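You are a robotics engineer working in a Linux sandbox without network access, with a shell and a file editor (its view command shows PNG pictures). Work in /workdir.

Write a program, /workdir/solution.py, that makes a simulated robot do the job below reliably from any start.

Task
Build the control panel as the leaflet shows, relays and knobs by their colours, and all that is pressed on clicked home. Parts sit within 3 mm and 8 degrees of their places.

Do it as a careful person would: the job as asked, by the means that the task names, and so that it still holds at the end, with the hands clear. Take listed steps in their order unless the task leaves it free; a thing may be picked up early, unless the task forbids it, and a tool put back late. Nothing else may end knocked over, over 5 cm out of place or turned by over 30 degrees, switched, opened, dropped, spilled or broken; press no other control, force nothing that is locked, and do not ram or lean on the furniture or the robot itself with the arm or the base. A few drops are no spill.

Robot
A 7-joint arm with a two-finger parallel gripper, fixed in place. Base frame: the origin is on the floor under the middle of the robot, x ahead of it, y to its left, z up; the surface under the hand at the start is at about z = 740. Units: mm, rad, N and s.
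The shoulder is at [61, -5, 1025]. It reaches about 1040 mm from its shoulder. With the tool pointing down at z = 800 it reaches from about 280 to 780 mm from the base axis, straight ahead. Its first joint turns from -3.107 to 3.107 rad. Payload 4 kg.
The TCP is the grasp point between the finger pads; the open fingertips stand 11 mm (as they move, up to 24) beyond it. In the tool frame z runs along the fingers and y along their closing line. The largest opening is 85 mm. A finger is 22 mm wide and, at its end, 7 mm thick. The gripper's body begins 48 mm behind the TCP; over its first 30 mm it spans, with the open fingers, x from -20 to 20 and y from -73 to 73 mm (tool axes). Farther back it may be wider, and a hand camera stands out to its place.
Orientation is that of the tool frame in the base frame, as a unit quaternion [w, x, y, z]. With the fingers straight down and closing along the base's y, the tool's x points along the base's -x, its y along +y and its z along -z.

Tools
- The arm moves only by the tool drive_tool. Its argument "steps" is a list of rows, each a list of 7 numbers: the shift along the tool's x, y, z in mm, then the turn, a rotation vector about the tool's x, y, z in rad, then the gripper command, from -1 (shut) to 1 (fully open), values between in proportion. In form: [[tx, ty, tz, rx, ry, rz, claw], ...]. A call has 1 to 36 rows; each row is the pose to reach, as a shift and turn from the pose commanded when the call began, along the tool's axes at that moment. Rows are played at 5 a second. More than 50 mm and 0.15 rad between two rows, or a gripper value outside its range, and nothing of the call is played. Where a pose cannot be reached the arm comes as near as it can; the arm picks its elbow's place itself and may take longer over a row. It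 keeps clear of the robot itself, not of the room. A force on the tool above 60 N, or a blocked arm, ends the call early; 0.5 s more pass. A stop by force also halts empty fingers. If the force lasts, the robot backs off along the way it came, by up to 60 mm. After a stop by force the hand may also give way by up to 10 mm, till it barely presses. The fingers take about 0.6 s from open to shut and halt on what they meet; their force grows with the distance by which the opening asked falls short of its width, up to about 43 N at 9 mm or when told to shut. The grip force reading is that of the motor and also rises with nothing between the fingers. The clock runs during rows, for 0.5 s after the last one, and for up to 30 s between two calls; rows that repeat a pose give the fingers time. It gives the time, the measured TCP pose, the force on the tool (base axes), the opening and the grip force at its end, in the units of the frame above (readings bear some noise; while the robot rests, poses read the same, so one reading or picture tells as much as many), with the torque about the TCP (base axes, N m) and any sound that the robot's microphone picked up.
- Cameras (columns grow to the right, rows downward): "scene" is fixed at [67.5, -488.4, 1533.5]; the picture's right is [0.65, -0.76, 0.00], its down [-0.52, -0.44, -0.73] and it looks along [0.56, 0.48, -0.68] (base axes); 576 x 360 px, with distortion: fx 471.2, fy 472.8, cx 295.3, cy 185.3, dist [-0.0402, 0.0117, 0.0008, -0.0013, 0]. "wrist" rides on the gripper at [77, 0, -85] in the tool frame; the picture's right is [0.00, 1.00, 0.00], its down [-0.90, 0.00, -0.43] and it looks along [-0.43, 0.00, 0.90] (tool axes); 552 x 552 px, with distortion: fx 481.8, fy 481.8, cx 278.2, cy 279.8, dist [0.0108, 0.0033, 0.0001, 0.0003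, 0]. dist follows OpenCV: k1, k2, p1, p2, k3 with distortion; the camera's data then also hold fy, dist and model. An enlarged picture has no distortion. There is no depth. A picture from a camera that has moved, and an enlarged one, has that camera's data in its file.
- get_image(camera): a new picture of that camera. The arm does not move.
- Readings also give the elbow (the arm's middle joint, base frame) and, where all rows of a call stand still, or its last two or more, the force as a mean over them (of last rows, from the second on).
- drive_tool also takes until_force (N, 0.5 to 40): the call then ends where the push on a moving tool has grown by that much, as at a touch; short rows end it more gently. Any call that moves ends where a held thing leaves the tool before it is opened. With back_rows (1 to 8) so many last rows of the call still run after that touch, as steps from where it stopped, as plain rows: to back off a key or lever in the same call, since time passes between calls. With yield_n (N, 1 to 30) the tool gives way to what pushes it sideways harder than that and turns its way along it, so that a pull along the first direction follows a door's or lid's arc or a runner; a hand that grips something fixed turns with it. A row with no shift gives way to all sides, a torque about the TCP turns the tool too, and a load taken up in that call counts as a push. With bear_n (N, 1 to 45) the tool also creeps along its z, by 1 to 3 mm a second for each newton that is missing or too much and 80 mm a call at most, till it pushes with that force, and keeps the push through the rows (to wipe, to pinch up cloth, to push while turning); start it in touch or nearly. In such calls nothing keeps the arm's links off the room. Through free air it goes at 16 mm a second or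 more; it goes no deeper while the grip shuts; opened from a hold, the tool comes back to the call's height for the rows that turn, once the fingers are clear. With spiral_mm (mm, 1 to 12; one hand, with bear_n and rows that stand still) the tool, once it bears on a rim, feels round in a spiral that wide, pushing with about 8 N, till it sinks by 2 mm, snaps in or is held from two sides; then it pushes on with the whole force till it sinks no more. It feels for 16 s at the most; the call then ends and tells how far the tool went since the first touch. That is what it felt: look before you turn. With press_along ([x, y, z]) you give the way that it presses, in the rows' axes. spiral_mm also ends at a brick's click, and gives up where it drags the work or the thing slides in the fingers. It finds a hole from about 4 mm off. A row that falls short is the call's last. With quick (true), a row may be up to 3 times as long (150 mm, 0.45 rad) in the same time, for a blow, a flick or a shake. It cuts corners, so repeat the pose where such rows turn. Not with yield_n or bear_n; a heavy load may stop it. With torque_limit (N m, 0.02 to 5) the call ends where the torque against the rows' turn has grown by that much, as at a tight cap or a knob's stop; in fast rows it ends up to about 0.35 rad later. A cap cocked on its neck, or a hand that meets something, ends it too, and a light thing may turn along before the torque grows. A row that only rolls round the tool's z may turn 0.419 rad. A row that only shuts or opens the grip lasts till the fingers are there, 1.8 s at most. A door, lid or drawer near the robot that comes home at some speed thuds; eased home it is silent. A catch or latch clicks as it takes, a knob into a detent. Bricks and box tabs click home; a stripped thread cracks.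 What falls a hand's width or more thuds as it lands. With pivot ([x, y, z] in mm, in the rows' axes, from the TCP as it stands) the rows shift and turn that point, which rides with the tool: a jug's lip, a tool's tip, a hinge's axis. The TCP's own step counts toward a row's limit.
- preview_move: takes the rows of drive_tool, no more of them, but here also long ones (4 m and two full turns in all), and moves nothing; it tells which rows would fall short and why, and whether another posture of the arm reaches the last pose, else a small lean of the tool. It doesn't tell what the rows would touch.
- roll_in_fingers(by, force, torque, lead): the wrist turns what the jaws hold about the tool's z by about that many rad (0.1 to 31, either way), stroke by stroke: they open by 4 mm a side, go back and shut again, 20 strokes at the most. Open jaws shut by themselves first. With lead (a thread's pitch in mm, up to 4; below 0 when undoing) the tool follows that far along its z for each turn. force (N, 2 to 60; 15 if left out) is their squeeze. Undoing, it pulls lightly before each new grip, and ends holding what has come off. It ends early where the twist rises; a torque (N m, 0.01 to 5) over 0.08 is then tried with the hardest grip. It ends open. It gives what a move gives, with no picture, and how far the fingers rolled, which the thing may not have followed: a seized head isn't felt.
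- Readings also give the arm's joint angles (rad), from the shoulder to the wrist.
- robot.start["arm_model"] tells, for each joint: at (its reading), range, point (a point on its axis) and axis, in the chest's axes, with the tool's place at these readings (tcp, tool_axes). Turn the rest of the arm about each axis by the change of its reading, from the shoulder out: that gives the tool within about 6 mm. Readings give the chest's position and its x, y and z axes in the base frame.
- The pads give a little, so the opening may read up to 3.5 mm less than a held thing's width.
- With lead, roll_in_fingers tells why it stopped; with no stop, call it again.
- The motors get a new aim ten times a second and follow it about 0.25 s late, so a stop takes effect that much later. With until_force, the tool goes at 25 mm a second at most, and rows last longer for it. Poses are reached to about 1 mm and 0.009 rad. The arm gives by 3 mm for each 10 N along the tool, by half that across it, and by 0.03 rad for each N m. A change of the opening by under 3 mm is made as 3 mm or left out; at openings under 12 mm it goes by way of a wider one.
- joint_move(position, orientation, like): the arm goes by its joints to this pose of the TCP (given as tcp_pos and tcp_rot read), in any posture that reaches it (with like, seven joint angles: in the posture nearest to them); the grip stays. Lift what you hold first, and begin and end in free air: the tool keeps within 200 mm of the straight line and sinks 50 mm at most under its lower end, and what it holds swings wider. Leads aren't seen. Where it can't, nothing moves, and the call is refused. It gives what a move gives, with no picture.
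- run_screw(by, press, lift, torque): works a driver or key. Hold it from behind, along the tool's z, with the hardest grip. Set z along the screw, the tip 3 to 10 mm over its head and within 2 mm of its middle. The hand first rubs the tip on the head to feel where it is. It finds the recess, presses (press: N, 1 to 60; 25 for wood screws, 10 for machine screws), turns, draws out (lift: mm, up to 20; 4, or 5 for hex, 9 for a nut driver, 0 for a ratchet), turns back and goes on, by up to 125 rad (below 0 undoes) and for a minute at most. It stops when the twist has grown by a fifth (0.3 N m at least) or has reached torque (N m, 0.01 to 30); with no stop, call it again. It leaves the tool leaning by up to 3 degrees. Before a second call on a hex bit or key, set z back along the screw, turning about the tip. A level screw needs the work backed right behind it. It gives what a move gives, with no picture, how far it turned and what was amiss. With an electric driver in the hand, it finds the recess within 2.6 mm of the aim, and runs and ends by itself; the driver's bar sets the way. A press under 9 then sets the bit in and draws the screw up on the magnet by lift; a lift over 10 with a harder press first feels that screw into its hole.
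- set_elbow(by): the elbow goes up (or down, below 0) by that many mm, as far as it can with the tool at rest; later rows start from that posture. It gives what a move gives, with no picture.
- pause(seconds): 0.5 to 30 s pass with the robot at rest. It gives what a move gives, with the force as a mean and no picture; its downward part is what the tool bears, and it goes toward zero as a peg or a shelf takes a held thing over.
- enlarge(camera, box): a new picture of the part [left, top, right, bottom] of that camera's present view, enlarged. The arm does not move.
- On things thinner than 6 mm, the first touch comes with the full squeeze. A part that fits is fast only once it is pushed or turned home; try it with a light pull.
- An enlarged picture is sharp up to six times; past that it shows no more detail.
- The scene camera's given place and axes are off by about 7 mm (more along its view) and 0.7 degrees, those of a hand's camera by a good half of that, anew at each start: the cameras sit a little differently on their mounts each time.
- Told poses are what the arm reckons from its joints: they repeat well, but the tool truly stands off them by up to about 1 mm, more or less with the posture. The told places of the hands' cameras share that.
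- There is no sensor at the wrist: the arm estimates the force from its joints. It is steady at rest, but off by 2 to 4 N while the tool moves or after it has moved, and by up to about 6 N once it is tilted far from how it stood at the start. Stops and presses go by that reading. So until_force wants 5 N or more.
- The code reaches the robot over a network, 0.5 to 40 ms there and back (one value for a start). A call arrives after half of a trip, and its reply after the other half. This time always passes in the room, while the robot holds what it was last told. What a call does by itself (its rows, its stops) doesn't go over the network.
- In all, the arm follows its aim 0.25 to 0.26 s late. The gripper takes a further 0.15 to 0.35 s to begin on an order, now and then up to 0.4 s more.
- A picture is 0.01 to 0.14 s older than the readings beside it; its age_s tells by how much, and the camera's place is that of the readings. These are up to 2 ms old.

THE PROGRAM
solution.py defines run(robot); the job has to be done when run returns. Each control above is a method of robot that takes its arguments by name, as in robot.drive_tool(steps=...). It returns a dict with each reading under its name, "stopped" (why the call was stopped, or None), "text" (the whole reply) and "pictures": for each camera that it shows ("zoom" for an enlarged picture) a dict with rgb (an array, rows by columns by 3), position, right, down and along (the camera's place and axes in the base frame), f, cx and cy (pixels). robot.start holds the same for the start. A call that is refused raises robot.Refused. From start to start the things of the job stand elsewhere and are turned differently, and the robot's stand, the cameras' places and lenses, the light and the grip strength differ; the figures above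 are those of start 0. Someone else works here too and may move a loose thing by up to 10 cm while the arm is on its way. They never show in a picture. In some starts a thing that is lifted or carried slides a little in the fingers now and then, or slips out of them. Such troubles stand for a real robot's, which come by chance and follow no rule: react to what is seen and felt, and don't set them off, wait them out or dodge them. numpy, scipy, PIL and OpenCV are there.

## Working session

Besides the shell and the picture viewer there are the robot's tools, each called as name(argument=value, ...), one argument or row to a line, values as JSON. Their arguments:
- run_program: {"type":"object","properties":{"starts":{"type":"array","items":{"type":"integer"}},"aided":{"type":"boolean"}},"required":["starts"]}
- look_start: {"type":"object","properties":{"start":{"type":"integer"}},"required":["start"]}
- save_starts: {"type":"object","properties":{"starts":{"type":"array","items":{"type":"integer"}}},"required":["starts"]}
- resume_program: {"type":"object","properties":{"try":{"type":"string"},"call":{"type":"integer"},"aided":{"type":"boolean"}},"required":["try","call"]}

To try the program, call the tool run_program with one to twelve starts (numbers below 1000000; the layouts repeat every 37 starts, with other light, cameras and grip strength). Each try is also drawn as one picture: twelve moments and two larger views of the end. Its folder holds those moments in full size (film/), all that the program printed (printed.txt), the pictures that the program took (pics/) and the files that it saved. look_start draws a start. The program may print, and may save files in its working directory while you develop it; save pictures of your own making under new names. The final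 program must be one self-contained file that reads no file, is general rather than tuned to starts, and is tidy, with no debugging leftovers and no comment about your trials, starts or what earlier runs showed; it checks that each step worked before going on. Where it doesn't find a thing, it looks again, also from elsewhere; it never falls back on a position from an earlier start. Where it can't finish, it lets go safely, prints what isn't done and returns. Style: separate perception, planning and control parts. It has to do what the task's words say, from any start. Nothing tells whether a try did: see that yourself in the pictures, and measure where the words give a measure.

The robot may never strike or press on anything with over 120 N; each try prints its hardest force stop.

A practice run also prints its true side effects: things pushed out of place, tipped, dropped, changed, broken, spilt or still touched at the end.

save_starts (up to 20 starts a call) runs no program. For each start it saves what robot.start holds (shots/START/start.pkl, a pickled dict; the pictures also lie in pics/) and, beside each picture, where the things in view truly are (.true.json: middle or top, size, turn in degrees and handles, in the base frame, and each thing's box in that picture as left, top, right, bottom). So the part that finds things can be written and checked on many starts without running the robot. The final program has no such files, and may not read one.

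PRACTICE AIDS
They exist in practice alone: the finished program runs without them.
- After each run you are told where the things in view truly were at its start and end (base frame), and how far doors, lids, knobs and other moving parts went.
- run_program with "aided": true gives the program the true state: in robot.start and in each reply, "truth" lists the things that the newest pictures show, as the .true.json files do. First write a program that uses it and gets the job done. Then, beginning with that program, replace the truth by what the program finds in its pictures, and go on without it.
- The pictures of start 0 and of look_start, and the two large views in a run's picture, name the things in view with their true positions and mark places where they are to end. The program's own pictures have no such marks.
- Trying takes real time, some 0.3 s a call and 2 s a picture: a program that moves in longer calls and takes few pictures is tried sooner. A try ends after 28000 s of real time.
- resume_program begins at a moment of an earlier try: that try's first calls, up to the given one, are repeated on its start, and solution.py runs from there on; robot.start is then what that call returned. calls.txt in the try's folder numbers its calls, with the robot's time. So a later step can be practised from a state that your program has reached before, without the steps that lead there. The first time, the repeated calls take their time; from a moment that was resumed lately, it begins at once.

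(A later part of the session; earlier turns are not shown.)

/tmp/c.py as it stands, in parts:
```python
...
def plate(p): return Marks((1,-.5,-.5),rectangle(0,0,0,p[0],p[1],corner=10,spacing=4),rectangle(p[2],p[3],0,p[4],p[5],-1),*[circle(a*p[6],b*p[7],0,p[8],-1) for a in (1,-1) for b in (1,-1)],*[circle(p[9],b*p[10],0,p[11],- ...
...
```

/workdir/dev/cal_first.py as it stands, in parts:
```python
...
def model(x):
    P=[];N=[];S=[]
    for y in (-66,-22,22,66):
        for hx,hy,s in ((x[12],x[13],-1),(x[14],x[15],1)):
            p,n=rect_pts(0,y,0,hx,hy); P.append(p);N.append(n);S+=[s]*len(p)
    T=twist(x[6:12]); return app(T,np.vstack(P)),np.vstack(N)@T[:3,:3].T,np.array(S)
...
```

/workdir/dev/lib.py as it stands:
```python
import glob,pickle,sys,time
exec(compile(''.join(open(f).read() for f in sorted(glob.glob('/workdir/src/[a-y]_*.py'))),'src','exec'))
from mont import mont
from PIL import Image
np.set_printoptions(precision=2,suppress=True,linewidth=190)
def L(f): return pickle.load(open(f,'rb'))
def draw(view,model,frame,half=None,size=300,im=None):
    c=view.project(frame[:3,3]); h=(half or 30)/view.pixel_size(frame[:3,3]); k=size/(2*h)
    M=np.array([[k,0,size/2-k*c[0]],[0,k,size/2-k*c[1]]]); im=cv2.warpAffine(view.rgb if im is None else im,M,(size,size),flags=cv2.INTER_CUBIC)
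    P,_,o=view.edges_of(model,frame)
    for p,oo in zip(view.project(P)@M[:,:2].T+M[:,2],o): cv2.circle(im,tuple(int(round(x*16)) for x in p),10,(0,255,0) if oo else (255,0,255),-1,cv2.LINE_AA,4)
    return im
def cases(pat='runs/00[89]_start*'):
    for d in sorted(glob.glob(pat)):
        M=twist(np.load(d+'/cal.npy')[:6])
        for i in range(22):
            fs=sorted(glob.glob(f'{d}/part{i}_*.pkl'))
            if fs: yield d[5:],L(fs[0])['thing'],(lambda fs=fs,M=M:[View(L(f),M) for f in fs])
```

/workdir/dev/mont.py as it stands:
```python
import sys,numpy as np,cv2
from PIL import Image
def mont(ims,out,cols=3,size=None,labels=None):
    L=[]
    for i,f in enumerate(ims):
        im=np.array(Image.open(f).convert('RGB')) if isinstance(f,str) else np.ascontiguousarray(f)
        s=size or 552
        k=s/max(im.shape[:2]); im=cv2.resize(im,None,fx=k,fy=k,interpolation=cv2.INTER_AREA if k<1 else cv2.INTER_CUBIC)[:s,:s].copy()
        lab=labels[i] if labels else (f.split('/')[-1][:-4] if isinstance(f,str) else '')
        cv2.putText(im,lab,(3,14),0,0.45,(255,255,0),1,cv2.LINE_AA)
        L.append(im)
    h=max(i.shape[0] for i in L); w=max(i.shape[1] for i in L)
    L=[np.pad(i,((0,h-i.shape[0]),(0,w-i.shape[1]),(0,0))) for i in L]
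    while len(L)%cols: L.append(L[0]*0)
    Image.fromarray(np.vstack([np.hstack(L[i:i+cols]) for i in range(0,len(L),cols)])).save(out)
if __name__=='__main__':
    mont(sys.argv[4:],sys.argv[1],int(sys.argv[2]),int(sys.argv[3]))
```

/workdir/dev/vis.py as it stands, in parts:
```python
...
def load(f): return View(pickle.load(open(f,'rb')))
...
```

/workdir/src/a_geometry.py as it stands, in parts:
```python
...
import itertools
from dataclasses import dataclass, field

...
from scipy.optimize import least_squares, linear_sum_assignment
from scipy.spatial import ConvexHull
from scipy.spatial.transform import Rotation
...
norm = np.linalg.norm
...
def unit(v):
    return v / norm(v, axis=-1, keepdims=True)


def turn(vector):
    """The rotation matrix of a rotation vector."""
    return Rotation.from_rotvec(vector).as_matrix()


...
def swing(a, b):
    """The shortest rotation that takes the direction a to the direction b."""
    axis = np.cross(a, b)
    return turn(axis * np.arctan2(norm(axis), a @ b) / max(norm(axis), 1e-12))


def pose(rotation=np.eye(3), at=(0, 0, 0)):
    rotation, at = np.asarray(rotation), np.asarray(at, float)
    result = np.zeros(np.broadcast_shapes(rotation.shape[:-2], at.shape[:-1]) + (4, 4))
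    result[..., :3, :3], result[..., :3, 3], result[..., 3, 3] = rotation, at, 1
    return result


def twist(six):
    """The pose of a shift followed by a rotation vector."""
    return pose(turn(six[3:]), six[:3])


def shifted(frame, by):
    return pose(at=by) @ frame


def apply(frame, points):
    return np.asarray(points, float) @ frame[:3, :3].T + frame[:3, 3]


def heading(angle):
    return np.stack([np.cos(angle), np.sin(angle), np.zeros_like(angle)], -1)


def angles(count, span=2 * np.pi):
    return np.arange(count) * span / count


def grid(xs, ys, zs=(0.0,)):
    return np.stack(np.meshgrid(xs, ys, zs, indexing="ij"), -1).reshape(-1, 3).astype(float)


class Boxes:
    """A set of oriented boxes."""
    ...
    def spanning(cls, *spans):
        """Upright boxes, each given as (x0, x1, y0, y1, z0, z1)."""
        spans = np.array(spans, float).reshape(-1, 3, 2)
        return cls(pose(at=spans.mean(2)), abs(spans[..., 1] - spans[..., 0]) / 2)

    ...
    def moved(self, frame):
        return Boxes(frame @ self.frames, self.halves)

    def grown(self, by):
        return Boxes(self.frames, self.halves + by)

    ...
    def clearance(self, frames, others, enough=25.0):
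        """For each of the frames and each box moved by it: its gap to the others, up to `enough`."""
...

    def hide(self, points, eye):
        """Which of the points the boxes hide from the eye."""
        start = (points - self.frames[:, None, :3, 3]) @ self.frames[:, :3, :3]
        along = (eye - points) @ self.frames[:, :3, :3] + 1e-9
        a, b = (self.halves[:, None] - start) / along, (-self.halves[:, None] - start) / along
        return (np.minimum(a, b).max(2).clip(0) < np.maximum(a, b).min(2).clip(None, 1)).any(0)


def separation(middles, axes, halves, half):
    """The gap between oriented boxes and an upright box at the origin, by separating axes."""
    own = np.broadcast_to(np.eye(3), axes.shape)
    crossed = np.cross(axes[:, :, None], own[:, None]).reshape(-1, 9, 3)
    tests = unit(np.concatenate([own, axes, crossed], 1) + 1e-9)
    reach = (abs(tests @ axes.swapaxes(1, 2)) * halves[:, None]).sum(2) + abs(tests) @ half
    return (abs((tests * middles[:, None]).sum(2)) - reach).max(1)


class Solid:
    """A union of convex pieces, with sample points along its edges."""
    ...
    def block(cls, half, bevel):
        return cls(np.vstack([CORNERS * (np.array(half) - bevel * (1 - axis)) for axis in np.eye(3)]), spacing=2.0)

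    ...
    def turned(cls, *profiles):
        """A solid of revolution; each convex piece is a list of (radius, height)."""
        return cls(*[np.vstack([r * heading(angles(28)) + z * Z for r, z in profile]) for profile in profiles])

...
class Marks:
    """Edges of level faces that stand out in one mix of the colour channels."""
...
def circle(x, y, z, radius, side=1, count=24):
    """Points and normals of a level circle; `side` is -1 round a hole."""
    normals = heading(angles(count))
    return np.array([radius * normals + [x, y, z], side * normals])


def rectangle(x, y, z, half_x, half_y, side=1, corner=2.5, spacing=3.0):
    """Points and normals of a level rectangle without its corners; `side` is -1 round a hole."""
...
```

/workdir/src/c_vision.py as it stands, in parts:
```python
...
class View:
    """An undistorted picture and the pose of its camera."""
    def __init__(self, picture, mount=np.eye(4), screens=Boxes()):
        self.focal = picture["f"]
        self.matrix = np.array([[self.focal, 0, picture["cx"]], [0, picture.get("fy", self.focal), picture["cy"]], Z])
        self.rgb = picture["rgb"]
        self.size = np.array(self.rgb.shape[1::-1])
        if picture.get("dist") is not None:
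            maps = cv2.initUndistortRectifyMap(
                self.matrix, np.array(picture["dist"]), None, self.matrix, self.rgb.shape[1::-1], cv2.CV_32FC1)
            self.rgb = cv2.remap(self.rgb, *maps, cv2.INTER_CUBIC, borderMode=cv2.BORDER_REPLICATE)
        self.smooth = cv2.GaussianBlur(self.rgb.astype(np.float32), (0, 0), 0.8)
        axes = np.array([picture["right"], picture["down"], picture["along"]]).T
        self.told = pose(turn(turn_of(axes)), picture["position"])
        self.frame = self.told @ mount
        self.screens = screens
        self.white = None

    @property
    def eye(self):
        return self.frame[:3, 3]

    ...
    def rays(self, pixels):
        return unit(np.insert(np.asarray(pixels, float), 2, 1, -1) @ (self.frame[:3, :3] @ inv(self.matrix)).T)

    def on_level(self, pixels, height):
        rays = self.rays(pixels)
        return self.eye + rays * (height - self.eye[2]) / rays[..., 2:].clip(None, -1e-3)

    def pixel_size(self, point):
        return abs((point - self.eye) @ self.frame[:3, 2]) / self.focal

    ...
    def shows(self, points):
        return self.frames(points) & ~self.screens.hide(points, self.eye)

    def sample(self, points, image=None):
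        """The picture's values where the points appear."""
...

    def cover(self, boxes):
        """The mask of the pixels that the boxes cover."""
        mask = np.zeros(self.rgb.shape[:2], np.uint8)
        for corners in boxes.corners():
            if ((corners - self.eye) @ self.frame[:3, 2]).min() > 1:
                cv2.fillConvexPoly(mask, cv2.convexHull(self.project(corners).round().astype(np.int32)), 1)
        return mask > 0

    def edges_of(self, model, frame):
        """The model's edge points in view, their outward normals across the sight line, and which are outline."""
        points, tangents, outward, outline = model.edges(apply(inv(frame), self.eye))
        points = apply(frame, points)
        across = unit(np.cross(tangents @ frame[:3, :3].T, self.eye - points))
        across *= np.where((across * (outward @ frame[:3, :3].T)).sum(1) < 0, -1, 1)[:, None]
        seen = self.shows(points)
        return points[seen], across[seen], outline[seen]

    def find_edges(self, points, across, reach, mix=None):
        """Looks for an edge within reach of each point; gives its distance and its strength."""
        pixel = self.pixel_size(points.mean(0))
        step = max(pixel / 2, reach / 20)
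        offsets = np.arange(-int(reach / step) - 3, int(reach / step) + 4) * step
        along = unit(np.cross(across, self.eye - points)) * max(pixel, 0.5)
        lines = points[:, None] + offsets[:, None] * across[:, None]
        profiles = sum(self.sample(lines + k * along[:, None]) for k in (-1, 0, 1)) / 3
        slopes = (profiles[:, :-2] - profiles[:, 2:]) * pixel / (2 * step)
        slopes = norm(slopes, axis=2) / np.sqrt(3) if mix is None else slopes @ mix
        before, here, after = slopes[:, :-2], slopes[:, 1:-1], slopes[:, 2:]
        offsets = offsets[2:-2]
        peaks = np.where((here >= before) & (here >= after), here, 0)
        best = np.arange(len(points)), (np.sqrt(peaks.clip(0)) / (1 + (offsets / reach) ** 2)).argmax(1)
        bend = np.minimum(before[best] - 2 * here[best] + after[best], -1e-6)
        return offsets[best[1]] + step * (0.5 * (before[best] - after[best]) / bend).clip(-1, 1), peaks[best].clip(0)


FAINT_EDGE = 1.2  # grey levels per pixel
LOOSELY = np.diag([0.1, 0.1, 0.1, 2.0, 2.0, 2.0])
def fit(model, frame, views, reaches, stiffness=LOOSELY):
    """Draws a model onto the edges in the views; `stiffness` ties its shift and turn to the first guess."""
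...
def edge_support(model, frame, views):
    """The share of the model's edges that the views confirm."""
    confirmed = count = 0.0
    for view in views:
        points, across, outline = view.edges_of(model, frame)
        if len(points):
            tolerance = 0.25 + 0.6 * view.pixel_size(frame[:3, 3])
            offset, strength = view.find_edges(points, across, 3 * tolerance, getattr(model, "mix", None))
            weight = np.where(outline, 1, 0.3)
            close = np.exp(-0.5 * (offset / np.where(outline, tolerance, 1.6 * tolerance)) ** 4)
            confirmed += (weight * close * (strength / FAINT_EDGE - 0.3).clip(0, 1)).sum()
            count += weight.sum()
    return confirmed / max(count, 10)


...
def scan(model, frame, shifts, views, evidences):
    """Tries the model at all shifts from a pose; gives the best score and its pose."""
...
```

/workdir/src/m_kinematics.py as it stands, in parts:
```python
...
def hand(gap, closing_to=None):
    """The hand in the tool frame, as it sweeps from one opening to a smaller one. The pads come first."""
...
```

View /workdir/view/m.png

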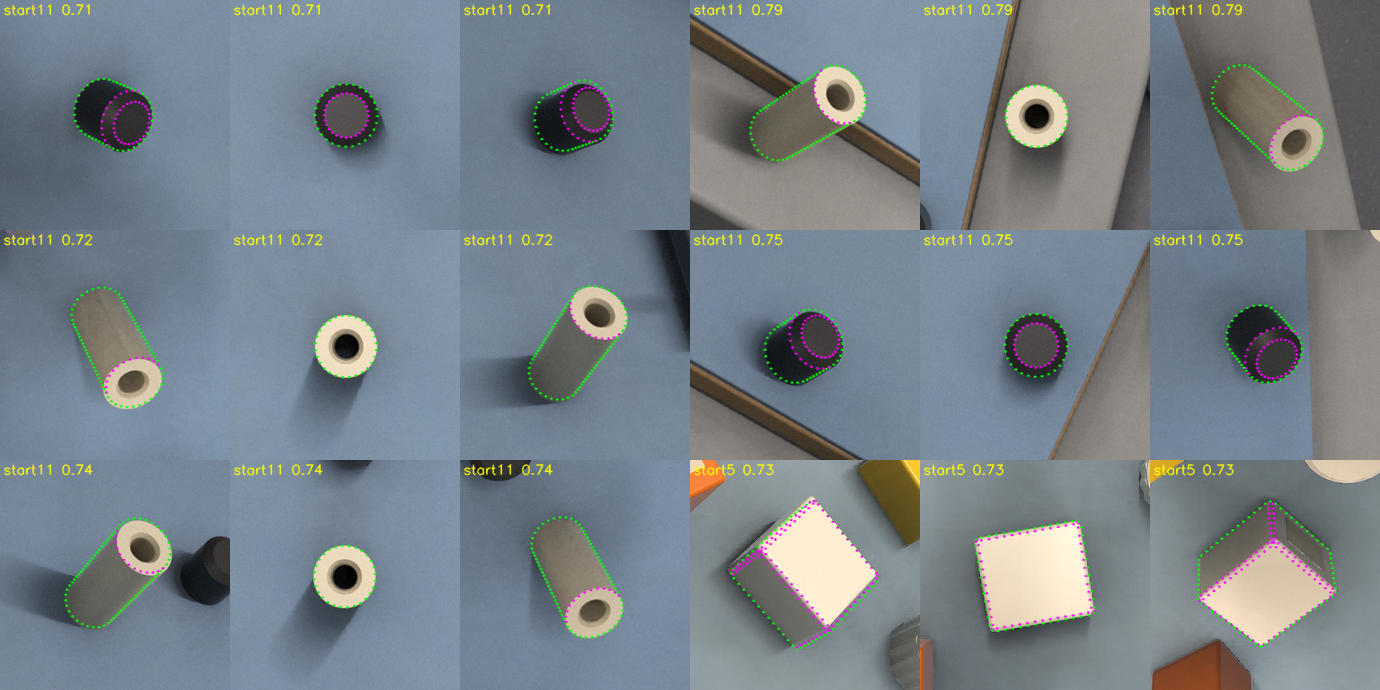

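```bash
cd /workdir && cat > src/b_catalogue.py <<'E'

# ======================================================================================
# Catalogue of the kit
# A part's frame lies in its middle, with its axes as they are once it is fitted.
# The board is fixed on the mat; its frame lies under its middle, with x toward the leaflet.
# ======================================================================================

# Each colour, with the table's grey as 1: matt, in glare, and the deepest shade that counts.
COLOURS = {
    "orange": ((1.45, 0.75, 0.25), (1.65, 1.15, 0.85), 0.4),
    "yellow": ((1.5, 1.25, 0.3), (1.7, 1.5, 0.95), 0.3),
    "blue": ((0.32, 0.58, 1.07), (0.83, 0.95, 1.32), 0.3),
    "white": ((1.5, 1.47, 1.44), (1.65, 1.68, 1.68), 0.7),
    "teal": ((0.27, 0.8, 0.83), (0.65, 1.0, 1.02), 0.3),
    "purple": ((0.62, 0.38, 0.88), (0.95, 0.75, 1.12), 0.3),
    "red": ((1.1, 0.22, 0.2), (1.25, 0.5, 0.48), 0.3),
    "brown": ((0.7, 0.47, 0.32), (0.95, 0.76, 0.66), 0.4),
    "black": ((0.27, 0.28, 0.3), (0.62, 0.6, 0.6), 0.2),
    "cream": ((1.45, 1.38, 1.18), (1.6, 1.54, 1.38), 0.45),
    "coral": ((1.5, 0.68, 0.52), (1.65, 1.1, 1.0), 0.6),
    "wood": ((0.85, 0.66, 0.46), (1.0, 0.9, 0.8), 0.4),
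    "mat": ((0.84, 0.99, 1.15), (0.92, 1.05, 1.2), 0.45),
    "table": ((1.0, 1.0, 1.0), (1.08, 1.08, 1.06), 0.65),
}


@dataclass(frozen=True, eq=False)
class Kind:
    name: str
    colour: str
    model: object
    half: np.ndarray            # half the extent of what the fingers take
    body: Boxes
    round: bool = True
    hold: tuple = None          # the heights between which the pads bear on it, if not all of it
    sunk: float = 1.0           # how much of it, from below, the fingers must leave free to fit it
    entry: float = 8.0          # how far above its seat it first meets the socket or stud
    clicks: bool = True
    badge: tuple = None         # what tells its ends apart: on which end (1 or -1), and its half size


def posts(places, half_x, half_y, top, foot=0):
    return Boxes.spanning(*[(x - half_x, x + half_x, y - half_y, y + half_y, foot, top) for x, y in places])


def block_kind(name, colour, half, **details):
    return Kind(name, colour, Solid.block(half, 0.8), np.array(half, float), Boxes(np.eye(4), half), False, **details)


def round_kind(name, colour, *profiles, **details):
    radius, height = abs(np.vstack(profiles)).max(0)
    body = Boxes(pose(turn(np.outer(angles(3, np.pi), Z))), [(0.97 * radius, 0.45 * radius, height)] * 3)
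    return Kind(name, colour, Solid.turned(*profiles), np.array([radius, radius, height]), body, **details)


RELAYS = [block_kind(f"{colour} relay", colour, (12, 9, 13.5), sunk=9, entry=6, badge=(1, 7.2, 5.4))
          for colour in ("blue", "orange", "white", "yellow")]
KNOBS = [round_kind(f"{colour} knob", colour, [(11.7, -9), (11.6, 7.6), (10, 9)], entry=11, badge=(-1, 2.6, 2.6))
         for colour in ("purple", "teal", "white")]
FUSE = round_kind("fuse carrier", "brown", [(5.8, -13.5), (7, -12.3), (7, 0.6)], [(8.3, 0.4), (8.3, 12.5), (7.4, 13.4)],
                  hold=(0.5, 12.5), sunk=14, entry=12)
TIMER = block_kind("timer module", "black", (12, 25, 18), sunk=16, badge=(1, 1.5, 14))
PILLAR = round_kind("spacer pillar", "cream", [(7.5, -16.9), (7.5, 16.9)], sunk=14, entry=47, clicks=False)
CAP = round_kind("retaining cap", "black", [(8, -7.5), (8, 5.5), (5.6, 7.5)], hold=(-7.5, 5.5), entry=10)
LAMP = round_kind("lamp lens", "red", [(4.5, -10), (6, -8.5), (6, -2.3)], [(7.5, -2.5), (7.5, 6.6), (5.4, 9.7)],
                  hold=(-2.5, 6.6), sunk=8.5, entry=7)

# The faceplate's frame lies in the middle of its handle.
STUD_HOLES = [(x, y) for x in (48, -48) for y in (96, -96)]
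SHAFT_HOLES = [(-42, y) for y in (55, 0, -55)]  # from left to right
LAMP_RING = (-2, -98)
FACEPLATE = Kind("faceplate", "coral",
                 Marks((1, -0.5, -0.5), rectangle(0, 0, -8, 62, 110, corner=10, spacing=4),
                       rectangle(40, 42, -8, 13.4, 26.5, side=-1),
                       *[circle(*at, -8, 3.25, side=-1, count=10) for at in STUD_HOLES],
                       *[circle(*at, -8, 4.05, side=-1, count=10) for at in SHAFT_HOLES], far_only=True),
                 np.array([4.0, 24, 8]),
                 posts([(0, 0)], 62, 110, -8, -11) + posts([LAMP_RING], 8, 8, -1, -8) + posts([(0, 0)], 4, 24, 8, -8),
                 round=False, sunk=2, entry=15, clicks=False)
SMALL_KINDS = [*RELAYS, FUSE, TIMER, PILLAR, CAP, *KNOBS, LAMP]

PLATE_SEAT = pose(at=(-2, 0, 63))
STUDS, SHAFTS = (np.array(holes) + PLATE_SEAT[:2, 3] for holes in (STUD_HOLES, SHAFT_HOLES))
RELAY_SOCKETS = [(-6, y) for y in (66, 22, -22, -66)]  # from left to right
FUSE_HOLDERS = [(40, -28), (40, -64)]
TIMER_FRAME = (38, 42)
BOARD = Marks((0.6, 0.1, 0.3),
              rectangle(0.9, 0, 12.9, 62, 113, side=-1, corner=6, spacing=5),
              *[rectangle(*at, 26, 15.6, 12.6) for at in RELAY_SOCKETS],
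              *[rectangle(*at, 26, 13.55, 10.55, side=-1) for at in RELAY_SOCKETS],
              *[circle(*at, 26.8, 8.1) for at in SHAFTS])
BOARD_SLABS = posts([(0, 0)], 63, 113, 14) + posts([(0, 0)], 57, 107, 18)
BOARD_FITTINGS = (posts(STUDS, 3, 3, 65) + posts(SHAFTS, 3, 3, 67) + posts(SHAFTS, 7.5, 7.5, 27)
                  + posts(RELAY_SOCKETS, 15.6, 12.6, 26) + posts(FUSE_HOLDERS, 9.5, 9.5, 30)
                  + posts([TIMER_FRAME], 15.5, 28.5, 26))
MAT = Boxes.spanning((-195, 132, -398, 398, -10, 0))
TABLE = Boxes.spanning((-235, 400, -470, 470, -60, -10))
NEXT_TABLE = Boxes.spanning((-500, 400, -1200, -470, -60, -10))

# The leaflet's frame lies in the middle of the sheet, with x up the page and y to the left.
SHEET = Marks((0.3, 0.5, 0.2), rectangle(0, 0, 0, 150, 210, spacing=8), rectangle(-105, -126.2, 0, 34.5, 60.2, side=-1))
SHEET_BODY = Boxes.spanning((-152, 152, -212, 212, -30, 0))
SHEET_STANCE = pose(turn(-np.pi / 3 * Y), (0, 0, 125.5))  # on the mat's level under its middle
DRAWN_RELAYS = [(80, 73, 0), (76, 59, 0), (72, 44.5, 0), (67.5, 30, 0)]
DRAWN_KNOBS = [(-127.5, y, 0) for y in (-97, -126, -155.5)]

E
python - <<'E'
import re
p='src/c_vision.py'; s=open(p).read()
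a=s.index('    def cover(self, boxes):'); b=s.index('    def edges_of(')
s=s[:a]+'''    def cover(self, boxes):
        """The mask of the pixels that the boxes cover."""
        columns, rows = (np.arange(1.5, size, 4) for size in self.size)
        mask = boxes.hide(self.eye + 3000 * self.rays(grid(columns, rows)[:, :2]), self.eye)
        return cv2.resize(mask.reshape(len(columns), -1).T.astype(np.float32), tuple(self.size)) > 0.5

'''+s[b:]
s=s.replace('''        self.screens = screens
        self.white = None
''','''        self.screens = screens
''')
s=s.replace('''            weight = np.where(outline, 1, 0.3)
            close =''','''            weight = np.where(outline, 1, 0.3)
            pull = across.T * outline * (strength > FAINT_EDGE) * (abs(offset) < 2.5 * tolerance)
            offset = offset - across @ np.linalg.solve(pull @ across + 3 * np.eye(3), pull @ offset).clip(-0.6, 0.6)
            close =''')
s=s.replace('''"""The share of the model's edges that the views confirm."""''','''"""The share of the model's edges that the views confirm, allowing for a slight shift of each view."""''')
open(p,'w').write(s)
p='src/a_geometry.py'; s=open(p).read()
a=s.index('    def hide(self'); b=s.index('def separation')
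s=s[:a]+'''    def hide(self, points, eye):
        """Which of the points the boxes hide from the eye."""
        hidden = np.zeros(len(points), bool)
        for frame, half in zip(self.frames, self.halves[..., None]):
            start = frame[:3, :3].T @ (eye - frame[:3, 3])[:, None]
            along = frame[:3, :3].T @ (points - eye).T + 1e-9
            a, b = (half - start) / along, (-half - start) / along
            hidden |= np.minimum(a, b).max(0).clip(0) < np.maximum(a, b).min(0).clip(None, 1)
        return hidden


'''+s[b:]
open(p,'w').write(s)
E
cat > src/e_parts.py <<'E'

# ======================================================================================
# Perception: the loose parts
# ======================================================================================

@dataclass(eq=False)
class Thing:
    kind: Kind
    frame: np.ndarray
    score: float = 1.0

    @property
    def at(self):
        return self.frame[:3, 3]

    @property
    def body(self):
        return self.kind.body.moved(self.frame)

    def overlaps(self, other):
        return self.kind.body.clearance(self.frame[None], other.body).min() < -4


class Bench:
    """What is known of the work place."""

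    def __init__(self, board):
        self.board = board
        self.loose, self.fitted = [], []
        self.leaflet = self.plate_rest = Boxes()

    def plates(self):
        return [thing for thing in self.loose + self.fitted if thing.kind is FACEPLATE]

    def floors(self):
        """The flat tops on which a part may lie."""
        return sum((plate.body[:1] for plate in self.plates()), (NEXT_TABLE + TABLE + MAT + BOARD_SLABS).moved(self.board))

    def level(self, points):
        """The height of the floor under each point."""
        floors = self.floors()
        local = (points - floors.frames[:, None, :3, 3]) * [1, 1, 0] @ floors.frames[:, :3, :3]
        tops = floors.frames[:, 2, 3] + floors.halves[:, 2]
        return np.where((abs(local) <= floors.halves[:, None])[..., :2].all(2), tops[:, None], tops.min()).max(0)

    def obstacles(self, but=()):
        fixed = (NEXT_TABLE + TABLE + MAT + BOARD_SLABS + BOARD_FITTINGS).moved(self.board)
        return sum((thing.body for thing in self.loose + self.fitted if thing not in but),
                   fixed + self.leaflet + self.plate_rest)


def likeness_table(matt, glare, darkest):
    """How like a colour each cell of a 64 x 64 x 64 cube of balanced pixel values is."""
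    shades, shares = np.meshgrid(np.linspace(darkest, 1.15, 40), np.linspace(0, 1, 12))
    samples = shades.reshape(-1, 1) * (matt + shares.reshape(-1, 1) * np.subtract(glare, matt))
    cells = grid(*[(np.arange(64) + 0.5) / 32] * 3)
    distance, nearest = cKDTree(samples).query(cells, distance_upper_bound=0.5)
    spread = np.append(0.02 + 0.025 * samples.mean(1) + 0.08 * np.ptp(samples, axis=1), 1)[nearest]
    return np.exp(-0.5 * (distance / spread) ** 2).astype(np.float32)


LIKENESS = {name: likeness_table(*colour) for name, colour in COLOURS.items()}


class BenchView(View):
    """A view of the bench, balanced by the colours of the mat and the table."""

    def __init__(self, picture, mount, screens, bench, white):
        super().__init__(picture, mount, screens)
        self.open = ~self.cover(screens.grown(2) + bench.leaflet.grown(3))
        work = sum((plate.body[:1] for plate in bench.plates()), posts([(0, 0)], 63, 113, 22).moved(bench.board))
        self.plain = self.open & self.cover(TABLE.moved(bench.board)) & ~self.cover(work.grown(2))
        on_mat = self.cover(Boxes(shifted(MAT.frames[0], 5 * Z), MAT.halves - [2, 2, 4.9]).moved(bench.board))
        on_table = ~self.cover(MAT.grown(2).moved(bench.board))
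        ground = (self.smooth / np.where(on_mat[..., None], np.float32(COLOURS["mat"][0]), 1))[self.plain][::11]
        self.white = np.median(ground, 0) if len(ground) > 4000 else white
        self.cells = (self.smooth * (32 / self.white)).clip(0, 63).astype(np.int32) @ np.int32([4096, 64, 1])
        mat, table, wood = (LIKENESS[name][self.cells] for name in ("mat", "table", "wood"))
        self.foreign = self.open * (1 - np.maximum.reduce([mat * ~on_table, table * ~on_mat, wood * ~(on_mat | on_table)]))
        self.channels = {}

    def tint(self, colour):
        """For each pixel, from 0 to 1: it has that colour and not that of the ground."""
        return LIKENESS[colour][self.cells] * self.foreign

    def evidence(self, colour, near):
        if colour not in self.channels:
            self.channels = {colour: evidence(self, near, self.tint(colour), 1.3)}
        return self.channels[colour]


def sightings(colour, views, ground, everywhere):
    """The places above a grid of ground points where the views show a patch of the colour, best first."""
    points = ground + np.array([9, 18, 30])[:, None, None, None] * Z
    total, count = np.zeros((2, *points.shape[:3]))
    for view in views:
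        counted = (view.open if everywhere else view.plain).astype(np.float32)
        size = 3.5 / view.pixel_size(view.on_level(view.size / 2, ground[0, 0, 2]))
        maps = cv2.GaussianBlur(np.dstack([view.tint(colour) * counted, counted]), (0, 0), size)
        seen = view.sample(np.concatenate(points), maps).reshape(*total.shape, 2) * view.frames(points)[..., None]
        total, count = total + seen[..., 0], count + seen[..., 1]
    strength = cv2.GaussianBlur((total / count.clip(0.7)).max(0), (0, 0), 1)
    peaks = (strength > 0.2) & (strength == cv2.dilate(strength, np.ones((7, 7))))
    return ground[peaks][np.argsort(-strength[peaks])]


def stances(kind):
    """The rotations in which a part rests on a flat top."""
    if kind.round:
        return [np.eye(3), turn(np.pi * X), *turn(np.outer(angles(20), Z)) @ turn(np.pi / 2 * Y)]
    return [turn(a * Z) @ turn(np.pi / 2 * axis) for axis in (X, Y, Z) for a in angles(12, np.pi)]


def any_stances(kind):
    """Rotations in all directions, for a part that leans on something."""
    k = np.arange(130 if kind.round else 65) + 0.5
    rise = 1 - k / 65
    axes = heading(2.39996 * k) * np.sqrt(1 - rise ** 2)[:, None] + np.outer(rise, Z)
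    return [swing(Z, axis) @ turn(a * Z) for axis in axes for a in angles(1 if kind.round else 9, np.pi)]


def rest_height(kind, rotation):
    return -(kind.model.vertices @ rotation[2, :3]).min()


def colour_share(kind, frame, views):
    """How much of a part's outline has its colour, as a share of what is enough."""
    points = apply(frame, grid(*[np.linspace(-0.7, 0.7, 4)] * 2, np.linspace(-0.9, 0.9, 5)) * kind.half)
    shares = [view.sample(points[view.shows(points)], view.tint(kind.colour)) for view in views]
    return min(1.0, sum(share.sum() for share in shares) / max(20, sum(map(len, shares))) / 0.3)


ON_FLOOR = np.diag([0.1, 0.1, 30.0, 600.0, 600.0, 2.0])


def rated(kind, frame, views):
    return Thing(kind, frame, edge_support(kind.model, frame, views) * colour_share(kind, frame, views))


def locate(kind, near, views, bench, radius, leaning=False):
    """The best fit of a kind of part near a place, or None where no view shows that place."""
    views = sorted((view for view in views if view.shows(near[None] + 10 * Z)[0]), key=lambda view: view.pixel_size(near))[:3]
    if not views:
        return None
    evidences = [view.evidence(kind.colour, near) for view in views]
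    side = np.arange(-radius, radius + 0.1, 3 if leaning else 2)
    shifts = grid(side, side, (0, 3, 6, 9) if leaning else (0,))
    shifts[:, 2] += bench.level(near + shifts)
    hits = [scan(kind.model, pose(rotation, (*near[:2], rest_height(kind, rotation))), shifts, views, evidences)
            for rotation in (any_stances(kind) if leaning else stances(kind))]
    hits.sort(key=lambda hit: -hit[0])
    frames = [fit(kind.model, frame, views, (2.5, 1.5, 1, 0.7), LOOSELY if leaning else ON_FLOOR)
              for _, frame in hits[:8 if leaning else 4]]
    return max((rated(kind, frame, views) for frame in frames), key=lambda thing: thing.score)


def find_parts(kinds, views, bench, middle, half, everywhere=False):
    """The parts of these kinds that the views show round a place, best first."""
    xs, ys = (np.arange(-h, h + 0.1, 3) + m for m, h in zip(middle[:2], half))
    ground = grid(xs, ys)
    ground[:, 2] = bench.level(ground)
    found, kept = [], []
    for colour in sorted({kind.colour for kind in kinds}):
        for place in sightings(colour, views, ground.reshape(len(xs), -1, 3), everywhere)[:14]:
            found += [locate(kind, place, views, bench, kind.half.max() * 0.8 + 2) for kind in kinds if kind.colour == colour]
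    for thing in sorted(filter(None, found), key=lambda thing: -thing.score - 0.005 * thing.kind.half.max()):
        if thing.score > 0.5 and not any(thing.overlaps(other) for other in kept + bench.fitted):
            kept.append(thing)
    return kept

E
sed -i 's/from scipy.spatial import ConvexHull/from scipy.spatial import ConvexHull, cKDTree/; s/from dataclasses import dataclass, field/from dataclasses import dataclass/' src/a_geometry.py
cat > dev/t_survey.py <<'E'
import sys,time; sys.path.insert(0,'dev'); t0=time.time()
exec(open('dev/lib.py').read()); print('load',time.time()-t0)
res=L('dev/fits.pkl')
for s in sys.argv[1:]:
    d=f'runs/008_start{s}'; c=np.load(d+'/cal.npy'); M=twist(c[:6]); B=twist(c[6:12]*[1,1,1,0,0,1])
    b=Bench(B); b.leaflet=SHEET_BODY.moved(B@shifted(SHEET_STANCE,(242-12*(s=='5'),-20*(s=='5'),0))); b.loose=[Thing(FACEPLATE,B@pose(at=(60,272,21)))]
    t0=time.time(); V=[]
    for f in sorted(glob.glob(d+'/sur*.pkl')):
        p=L(f); T=pose(Rotation.from_quat(np.roll(p['tcp_rot'],-1)).as_matrix(),p['tcp_pos'])
        V.append(BenchView(p,M,hand(p['gap'])[:8].moved(T),b,np.full(3,130.)))
    t1=time.time()
    th=find_parts(SMALL_KINDS,V,b,apply(B,(10,0,0)),(250,480))
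    print('start',s,round(t1-t0,1),round(time.time()-t1,1),len(th))
    tr=[r for r in res if r[0].endswith('start'+s)]; ok=[]
    for t in th:
        m=[r for r in tr if r[1]['name']==t.kind.name and norm(r[2][:3,3]-t.at)<4]
        if m: ok.append(round(float(t.score),2)); tr=[r for r in tr if r is not m[0]]
        else: print('   extra',t.kind.name,t.at.round(),round(t.score,2))
    print('   ok',ok,'\n   missed',[(r[1]['name'],r[1]['centre'],r[1]['tilt']) for r in tr])
E
python dev/t_survey.py 0 3 5 6 11
```

```text
load 1.538944959640503
start 0 0.2 9.6 22
   extra purple knob [ 576. -222.  759.] 0.92
   extra spacer pillar [784. 101. 748.] 0.85
   extra teal knob [ 571. -175.  759.] 0.85
   extra lamp lens [ 761. -324.  758.] 0.81
   extra white knob [ 576. -282.  759.] 0.66
   extra white relay [447. 341. 762.] 0.65
   extra white relay [446. 381. 762.] 0.58
   extra retaining cap [ 619. -400.  748.] 0.53
   ok [0.98, 0.91, 0.99, 0.92, 0.93, 0.93, 0.91, 0.86, 0.82, 0.82, 0.83, 0.79, 0.73, 0.71] 
   missed [('spacer pillar', [783.0, 101.0, 751.0], 75)]
start 3 0.2 10.9 22
   extra purple knob [ 535. -233.  759.] 0.93
   extra teal knob [ 554. -179.  759.] 0.91
   extra spacer pillar [449. 363. 767.] 0.72
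   extra lamp lens [ 421. -217.  747.] 0.76
   extra white relay [447. 343. 762.] 0.71
   extra white relay [447. 383. 762.] 0.71
   extra white knob [ 538. -281.  759.] 0.69
   ok [0.92, 0.87, 0.91, 0.92, 0.91, 0.91, 0.85, 0.83, 0.83, 0.83, 0.81, 0.77, 0.79, 0.67, 0.57] 
   missed []
start 5 0.2 12.0 22
   extra purple knob [ 545. -118.  759.] 0.93
   extra lamp lens [ 743. -283.  758.] 0.88
   extra teal knob [505.  10. 759.] 0.79
   extra white knob [ 634. -173.  759.] 0.76
   extra spacer pillar [450. 445. 758.] 0.64
   extra retaining cap [564. 516. 748.] 0.55
   extra retaining cap [841. 307. 748.] 0.55
   ok [0.95, 0.97, 0.99, 0.94, 0.93, 0.93, 0.96, 0.95, 0.94, 0.88, 0.83, 0.82, 0.8, 0.75, 0.71] 
   missed []
start 6 0.2 12.2 22
   extra lamp lens [397. -89. 758.] 0.89
   extra spacer pillar [733.  -4. 748.] 0.73
   extra white knob [398. 340. 762.] 0.68
   extra white knob [398. 370. 762.] 0.65
   extra retaining cap [380. 289. 748.] 0.51
   ok [0.96, 0.97, 0.94, 0.97, 0.97, 0.94, 0.95, 0.95, 0.89, 0.9, 0.89, 0.85, 0.85, 0.84, 0.83, 0.74, 0.73] 
   missed [('spacer pillar', [734.0, -3.0, 752.0], 73)]
start 11 0.2 13.2 21
   extra purple knob [ 387. -148.  759.] 0.95
   extra lamp lens [290. -63. 758.] 0.81
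   extra teal knob [365. -77. 759.] 0.79
   extra spacer pillar [300. 395. 758.] 0.73
   extra spacer pillar [633.  32. 748.] 0.72
   extra white knob [ 366. -203.  759.] 0.74
   extra white relay [297. 432. 762.] 0.67
   ok [0.93, 0.96, 0.94, 0.91, 0.93, 0.89, 0.9, 0.87, 0.91, 0.85, 0.84, 0.81, 0.8, 0.77] 
   missed [('spacer pillar', [633.0, 30.0, 752.0], 75)]
```

```bash
cd /workdir && python - <<'E'
p='src/c_vision.py'; s=open(p).read()
s=s.replace('''        profiles = sum(self.sample(lines + k * along[:, None]) for k in (-1, 0, 1)) / 3
        slopes = (profiles[:, :-2] - profiles[:, 2:]) * pixel / (2 * step)
        slopes = norm(slopes, axis=2) / np.sqrt(3) if mix is None else slopes @ mix
''','''        left, middle, right = (self.sample(lines + k * along[:, None]) for k in (-1, 0, 1))
        profiles = (left + middle + right) / 3
        slopes, askew = (norm(change, axis=2) / np.sqrt(3) if mix is None else change @ mix for change in (
            (profiles[:, :-2] - profiles[:, 2:]) * pixel / (2 * step), (left - right)[:, 2:-2] * pixel / max(2 * pixel, 1)))
''')
s=s.replace('''np.where((here >= before) & (here >= after), here, 0)''','''np.where((here >= before) & (here >= after), here - 1.5 * abs(askew), 0)''')
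open(p,'w').write(s)
p='src/e_parts.py'; s=open(p).read()
s+='''
def measure(kind, near, views, bench, radius=8.0):
    """Fits a part in close views from several sides, lying flat or leaning, with its right end on top."""
    best = locate(kind, near, views, bench, radius)
    if best is None or colour_share(kind, best.frame, views) < 0.5:
        return None
    others = [rated(kind, fit(kind.model, best.frame, views, (3, 2.5, 2, 1.5, 1, 0.7)), views)]
    if max(best.score, others[0].score) < 0.8:
        others.append(locate(kind, best.at, views, bench, 6, leaning=True))
    other = max(filter(None, others), key=lambda thing: thing.score)
    if other.score > best.score + 0.07:
        best = other
    if kind.badge and badge_vote(kind, best.frame, views) < badge_vote(kind, best.frame @ FLIP, views):
        best.frame = fit(kind.model, best.frame @ FLIP, views, (1, 0.7), ON_FLOOR)
    return best


FLIP = pose(turn(np.pi * X))


def badge_contrast(kind, frame, view):
    """How clearly the view shows the part's badge, in units of the picture's grain; None if that end is turned away."""
    end, half_x, half_y = kind.badge
    points, outward = (circle(0, 0, end * kind.half[2], half_x) if kind.round
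                       else rectangle(0, 0, end * kind.half[2], half_x, half_y, corner=1, spacing=0.7))
    seen = view.shows(apply(frame, points))
    if end * frame[:3, 2] @ unit(view.eye - apply(frame, points.mean(0))) < 0.22 or seen.mean() < 0.7:
        return None
    lines = apply(frame, points[seen, None] + np.linspace(-1.6, 1.6, 9)[:, None] * outward[seen, None])
    profiles = np.log(view.sample(lines) + 20)
    return np.ptp(profiles, axis=1).max(1).mean()


def badge_vote(kind, frame, views):
    return sum(c-0.05 for c in (badge_contrast(kind, frame, view) for view in views) if c is not None)

'''
open(p,'w').write(s)
E
cat >> dev/lib.py <<'E'
def tcp(p): return pose(Rotation.from_quat(np.roll(p['tcp_rot'],-1)).as_matrix(),p['tcp_pos'])
KINDS={k.name:k for k in SMALL_KINDS}; KINDS['lamp']=KINDS['pilot lamp lens']=LAMP
def bcases(pat='runs/00[89]_start*'):
    for d in sorted(glob.glob(pat)):
        c=np.load(d+'/cal.npy'); M=twist(c[:6]); B=twist(c[6:12]*[1,1,1,0,0,1]); s=d.split('start')[1]
        b=Bench(B); b.leaflet=SHEET_BODY.moved(B@shifted(SHEET_STANCE,(242-12*(s=='5'),-20*(s=='5'),0))); b.loose=[Thing(FACEPLATE,B@pose(at=(60,272,21)))]
        for i in range(22):
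            P=[L(f) for f in sorted(glob.glob(f'{d}/part{i}_*.pkl'))]
            if P and P[0]['thing']['name'] in KINDS: yield s,P[0]['thing'],b,(lambda P=P,M=M,b=b:[BenchView(p,M,hand(p['gap'])[:8].moved(tcp(p)),b,np.full(3,130.)) for p in P])
E
cat > /tmp/s.py <<'E'
import sys; sys.path.insert(0,'dev')
exec(open('dev/lib.py').read())
ims=[];lab=[];sc=[]
for s,t,b,V in bcases():
    k=KINDS[t['name']]; V=V(); c=np.array(t['centre']); t0=time.time()
    m=measure(k,c+[2,-2,0],V,b)
    if m is None: print(s,t['name'],'NONE'); continue
    tilt=np.degrees(np.arccos(m.frame[2,2])); sc.append(m.score)
    if m.score<.8 or norm(m.at-c)>2 or abs(tilt-t.get('tilt',tilt))>3: print(s,t['name'],round(m.score,2),m.at-c,tilt.round(),t.get('tilt'),round(time.time()-t0,1))
    if k.badge and not k.round:
        for F in (m.frame,m.frame@FLIP):
            for v in V:
                bc=badge_contrast(k,F,v)
                if bc is not None and k.colour in('white','black','blue'):
                    G=grid(np.linspace(-1.1,1.1,110)*k.half[0],np.linspace(-1.1,1.1,110)*k.half[1],[k.half[2]]).reshape(110,110,3)
                    ims.append((v.sample(apply(F,G))*1.8).clip(0,255).astype(np.uint8)); lab.append(f'{s} {bc:.3f}')
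print(np.percentile(sc,[0,5,25,50]))
mont(ims,'view/m.png',9,150,lab)
E
time python /tmp/s.py
```

```text
0 spacer pillar 0.94 [-0.52  0.07  0.34] 180.0 0 0.2
11 spacer pillar 0.95 [-0.37 -0.12  0.13] 180.0 0 0.2
3 spacer pillar 0.93 [-0.49  0.82 -0.11] 180.0 0 0.2
3 spacer pillar 0.93 [-0.48  1.04 -0.12] 180.0 0 0.2
3 spacer pillar 0.96 [-0.97  0.99 -0.11] 180.0 0 0.2
5 white relay 0.75 [0.25 0.51 0.13] 90.0 90 1.3
5 spacer pillar 0.98 [0.01 0.2  0.03] 180.0 0 0.2
5 spacer pillar 0.99 [-0.34  0.11  0.03] 180.0 0 0.2
6 spacer pillar 0.95 [-0.28  0.11  0.08] 107.0 73 0.2
6 spacer pillar 0.99 [-0.06  0.01 -0.03] 180.0 0 0.2
6 spacer pillar 0.96 [-0.04 -0.04 -0.03] 180.0 0 0.2
6 spacer pillar 0.97 [ 0.09 -0.2  -0.03] 180.0 0 0.2
[0.75 0.85 0.89 0.93]
real	0m25.697s
user	0m25.656s
sys	0m0.385s
```

View /workdir/view/m.png

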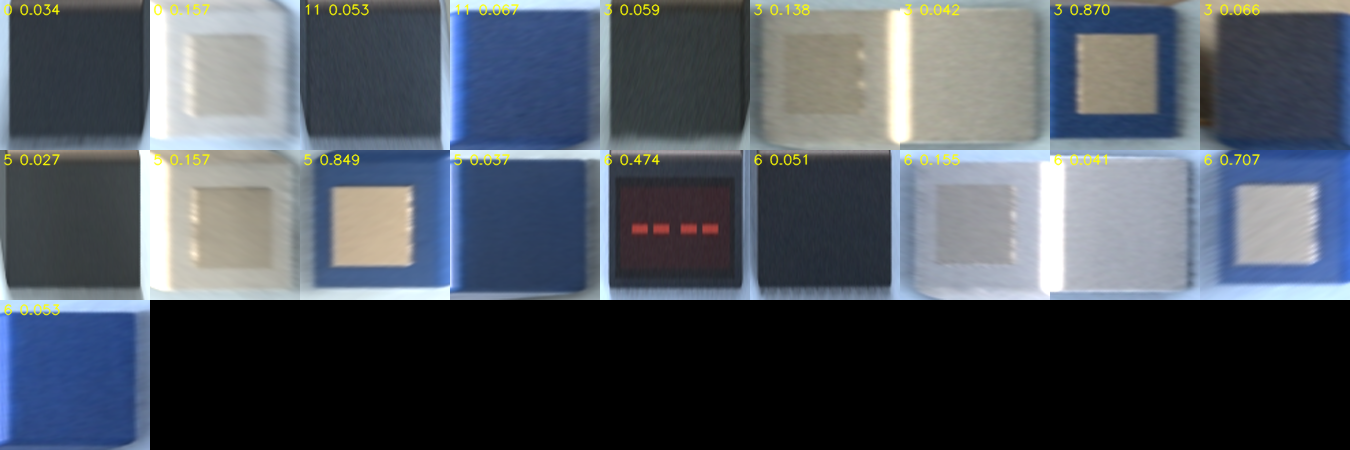

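```bash
cd /workdir && df -h . | tail -1; ls runs/010_start5/pics | head -8; tail -3 runs/010_start5/calls.txt | cut -c1-200; cat > /tmp/s.py <<'E'
import sys; sys.path.insert(0,'dev')
exec(open('dev/lib.py').read())
for s,px in ((1,(55,290)),(7,(460,305)),(11,(478,240))):
    v=View(L(f'shots/{s}/start.pkl')['pictures']['scene']); print(s,v.eye,v.on_level(px,740))
print([View(L(f'shots/{s}/start.pkl')['pictures']['scene']).eye.round() for s in range(12)])
p=L('runs/010_start5/ra.pkl'); print([ (np.array(Image.open(f))==p['rgb']).all() for f in sorted(glob.glob('runs/010_start5/pics/*zoom*.png'))[:1]])
E
python /tmp/s.py
```

```text
/dev/vda        252G  2.0G   80G   3% /
000_scene.json
000_scene.png
000_wrist.json
000_wrist.png
012_zoom.json
012_zoom.png
015_zoom.json
015_zoom.png
77 94.0 s enlarge
78 95.0 s drive_tool
79 96.0 s pause
1 [ -22.3 -553.8 1542.8] [-46.36 158.2  740.  ]
7 [ 176.1  578.9 1641.9] [-48.07 159.39 740.  ]
11 [   3.3  796.7 1356.7] [-14.49 -16.15 740.  ]
[array([  68., -488., 1534.]), array([ -22., -554., 1543.]), array([  28.,  430., 1567.]), array([ 206.,  543., 1565.]), array([ 120., -647., 1474.]), array([ -56.,  681., 1413.]), array([  77.,  462., 1600.]), array([ 176.,  579., 1642.]), array([-142.,  598., 1802.]), array([ 115.,  548., 1569.]), array([ -82.,  772., 1750.]), array([   3.,  797., 1357.])]
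[np.True_]
```

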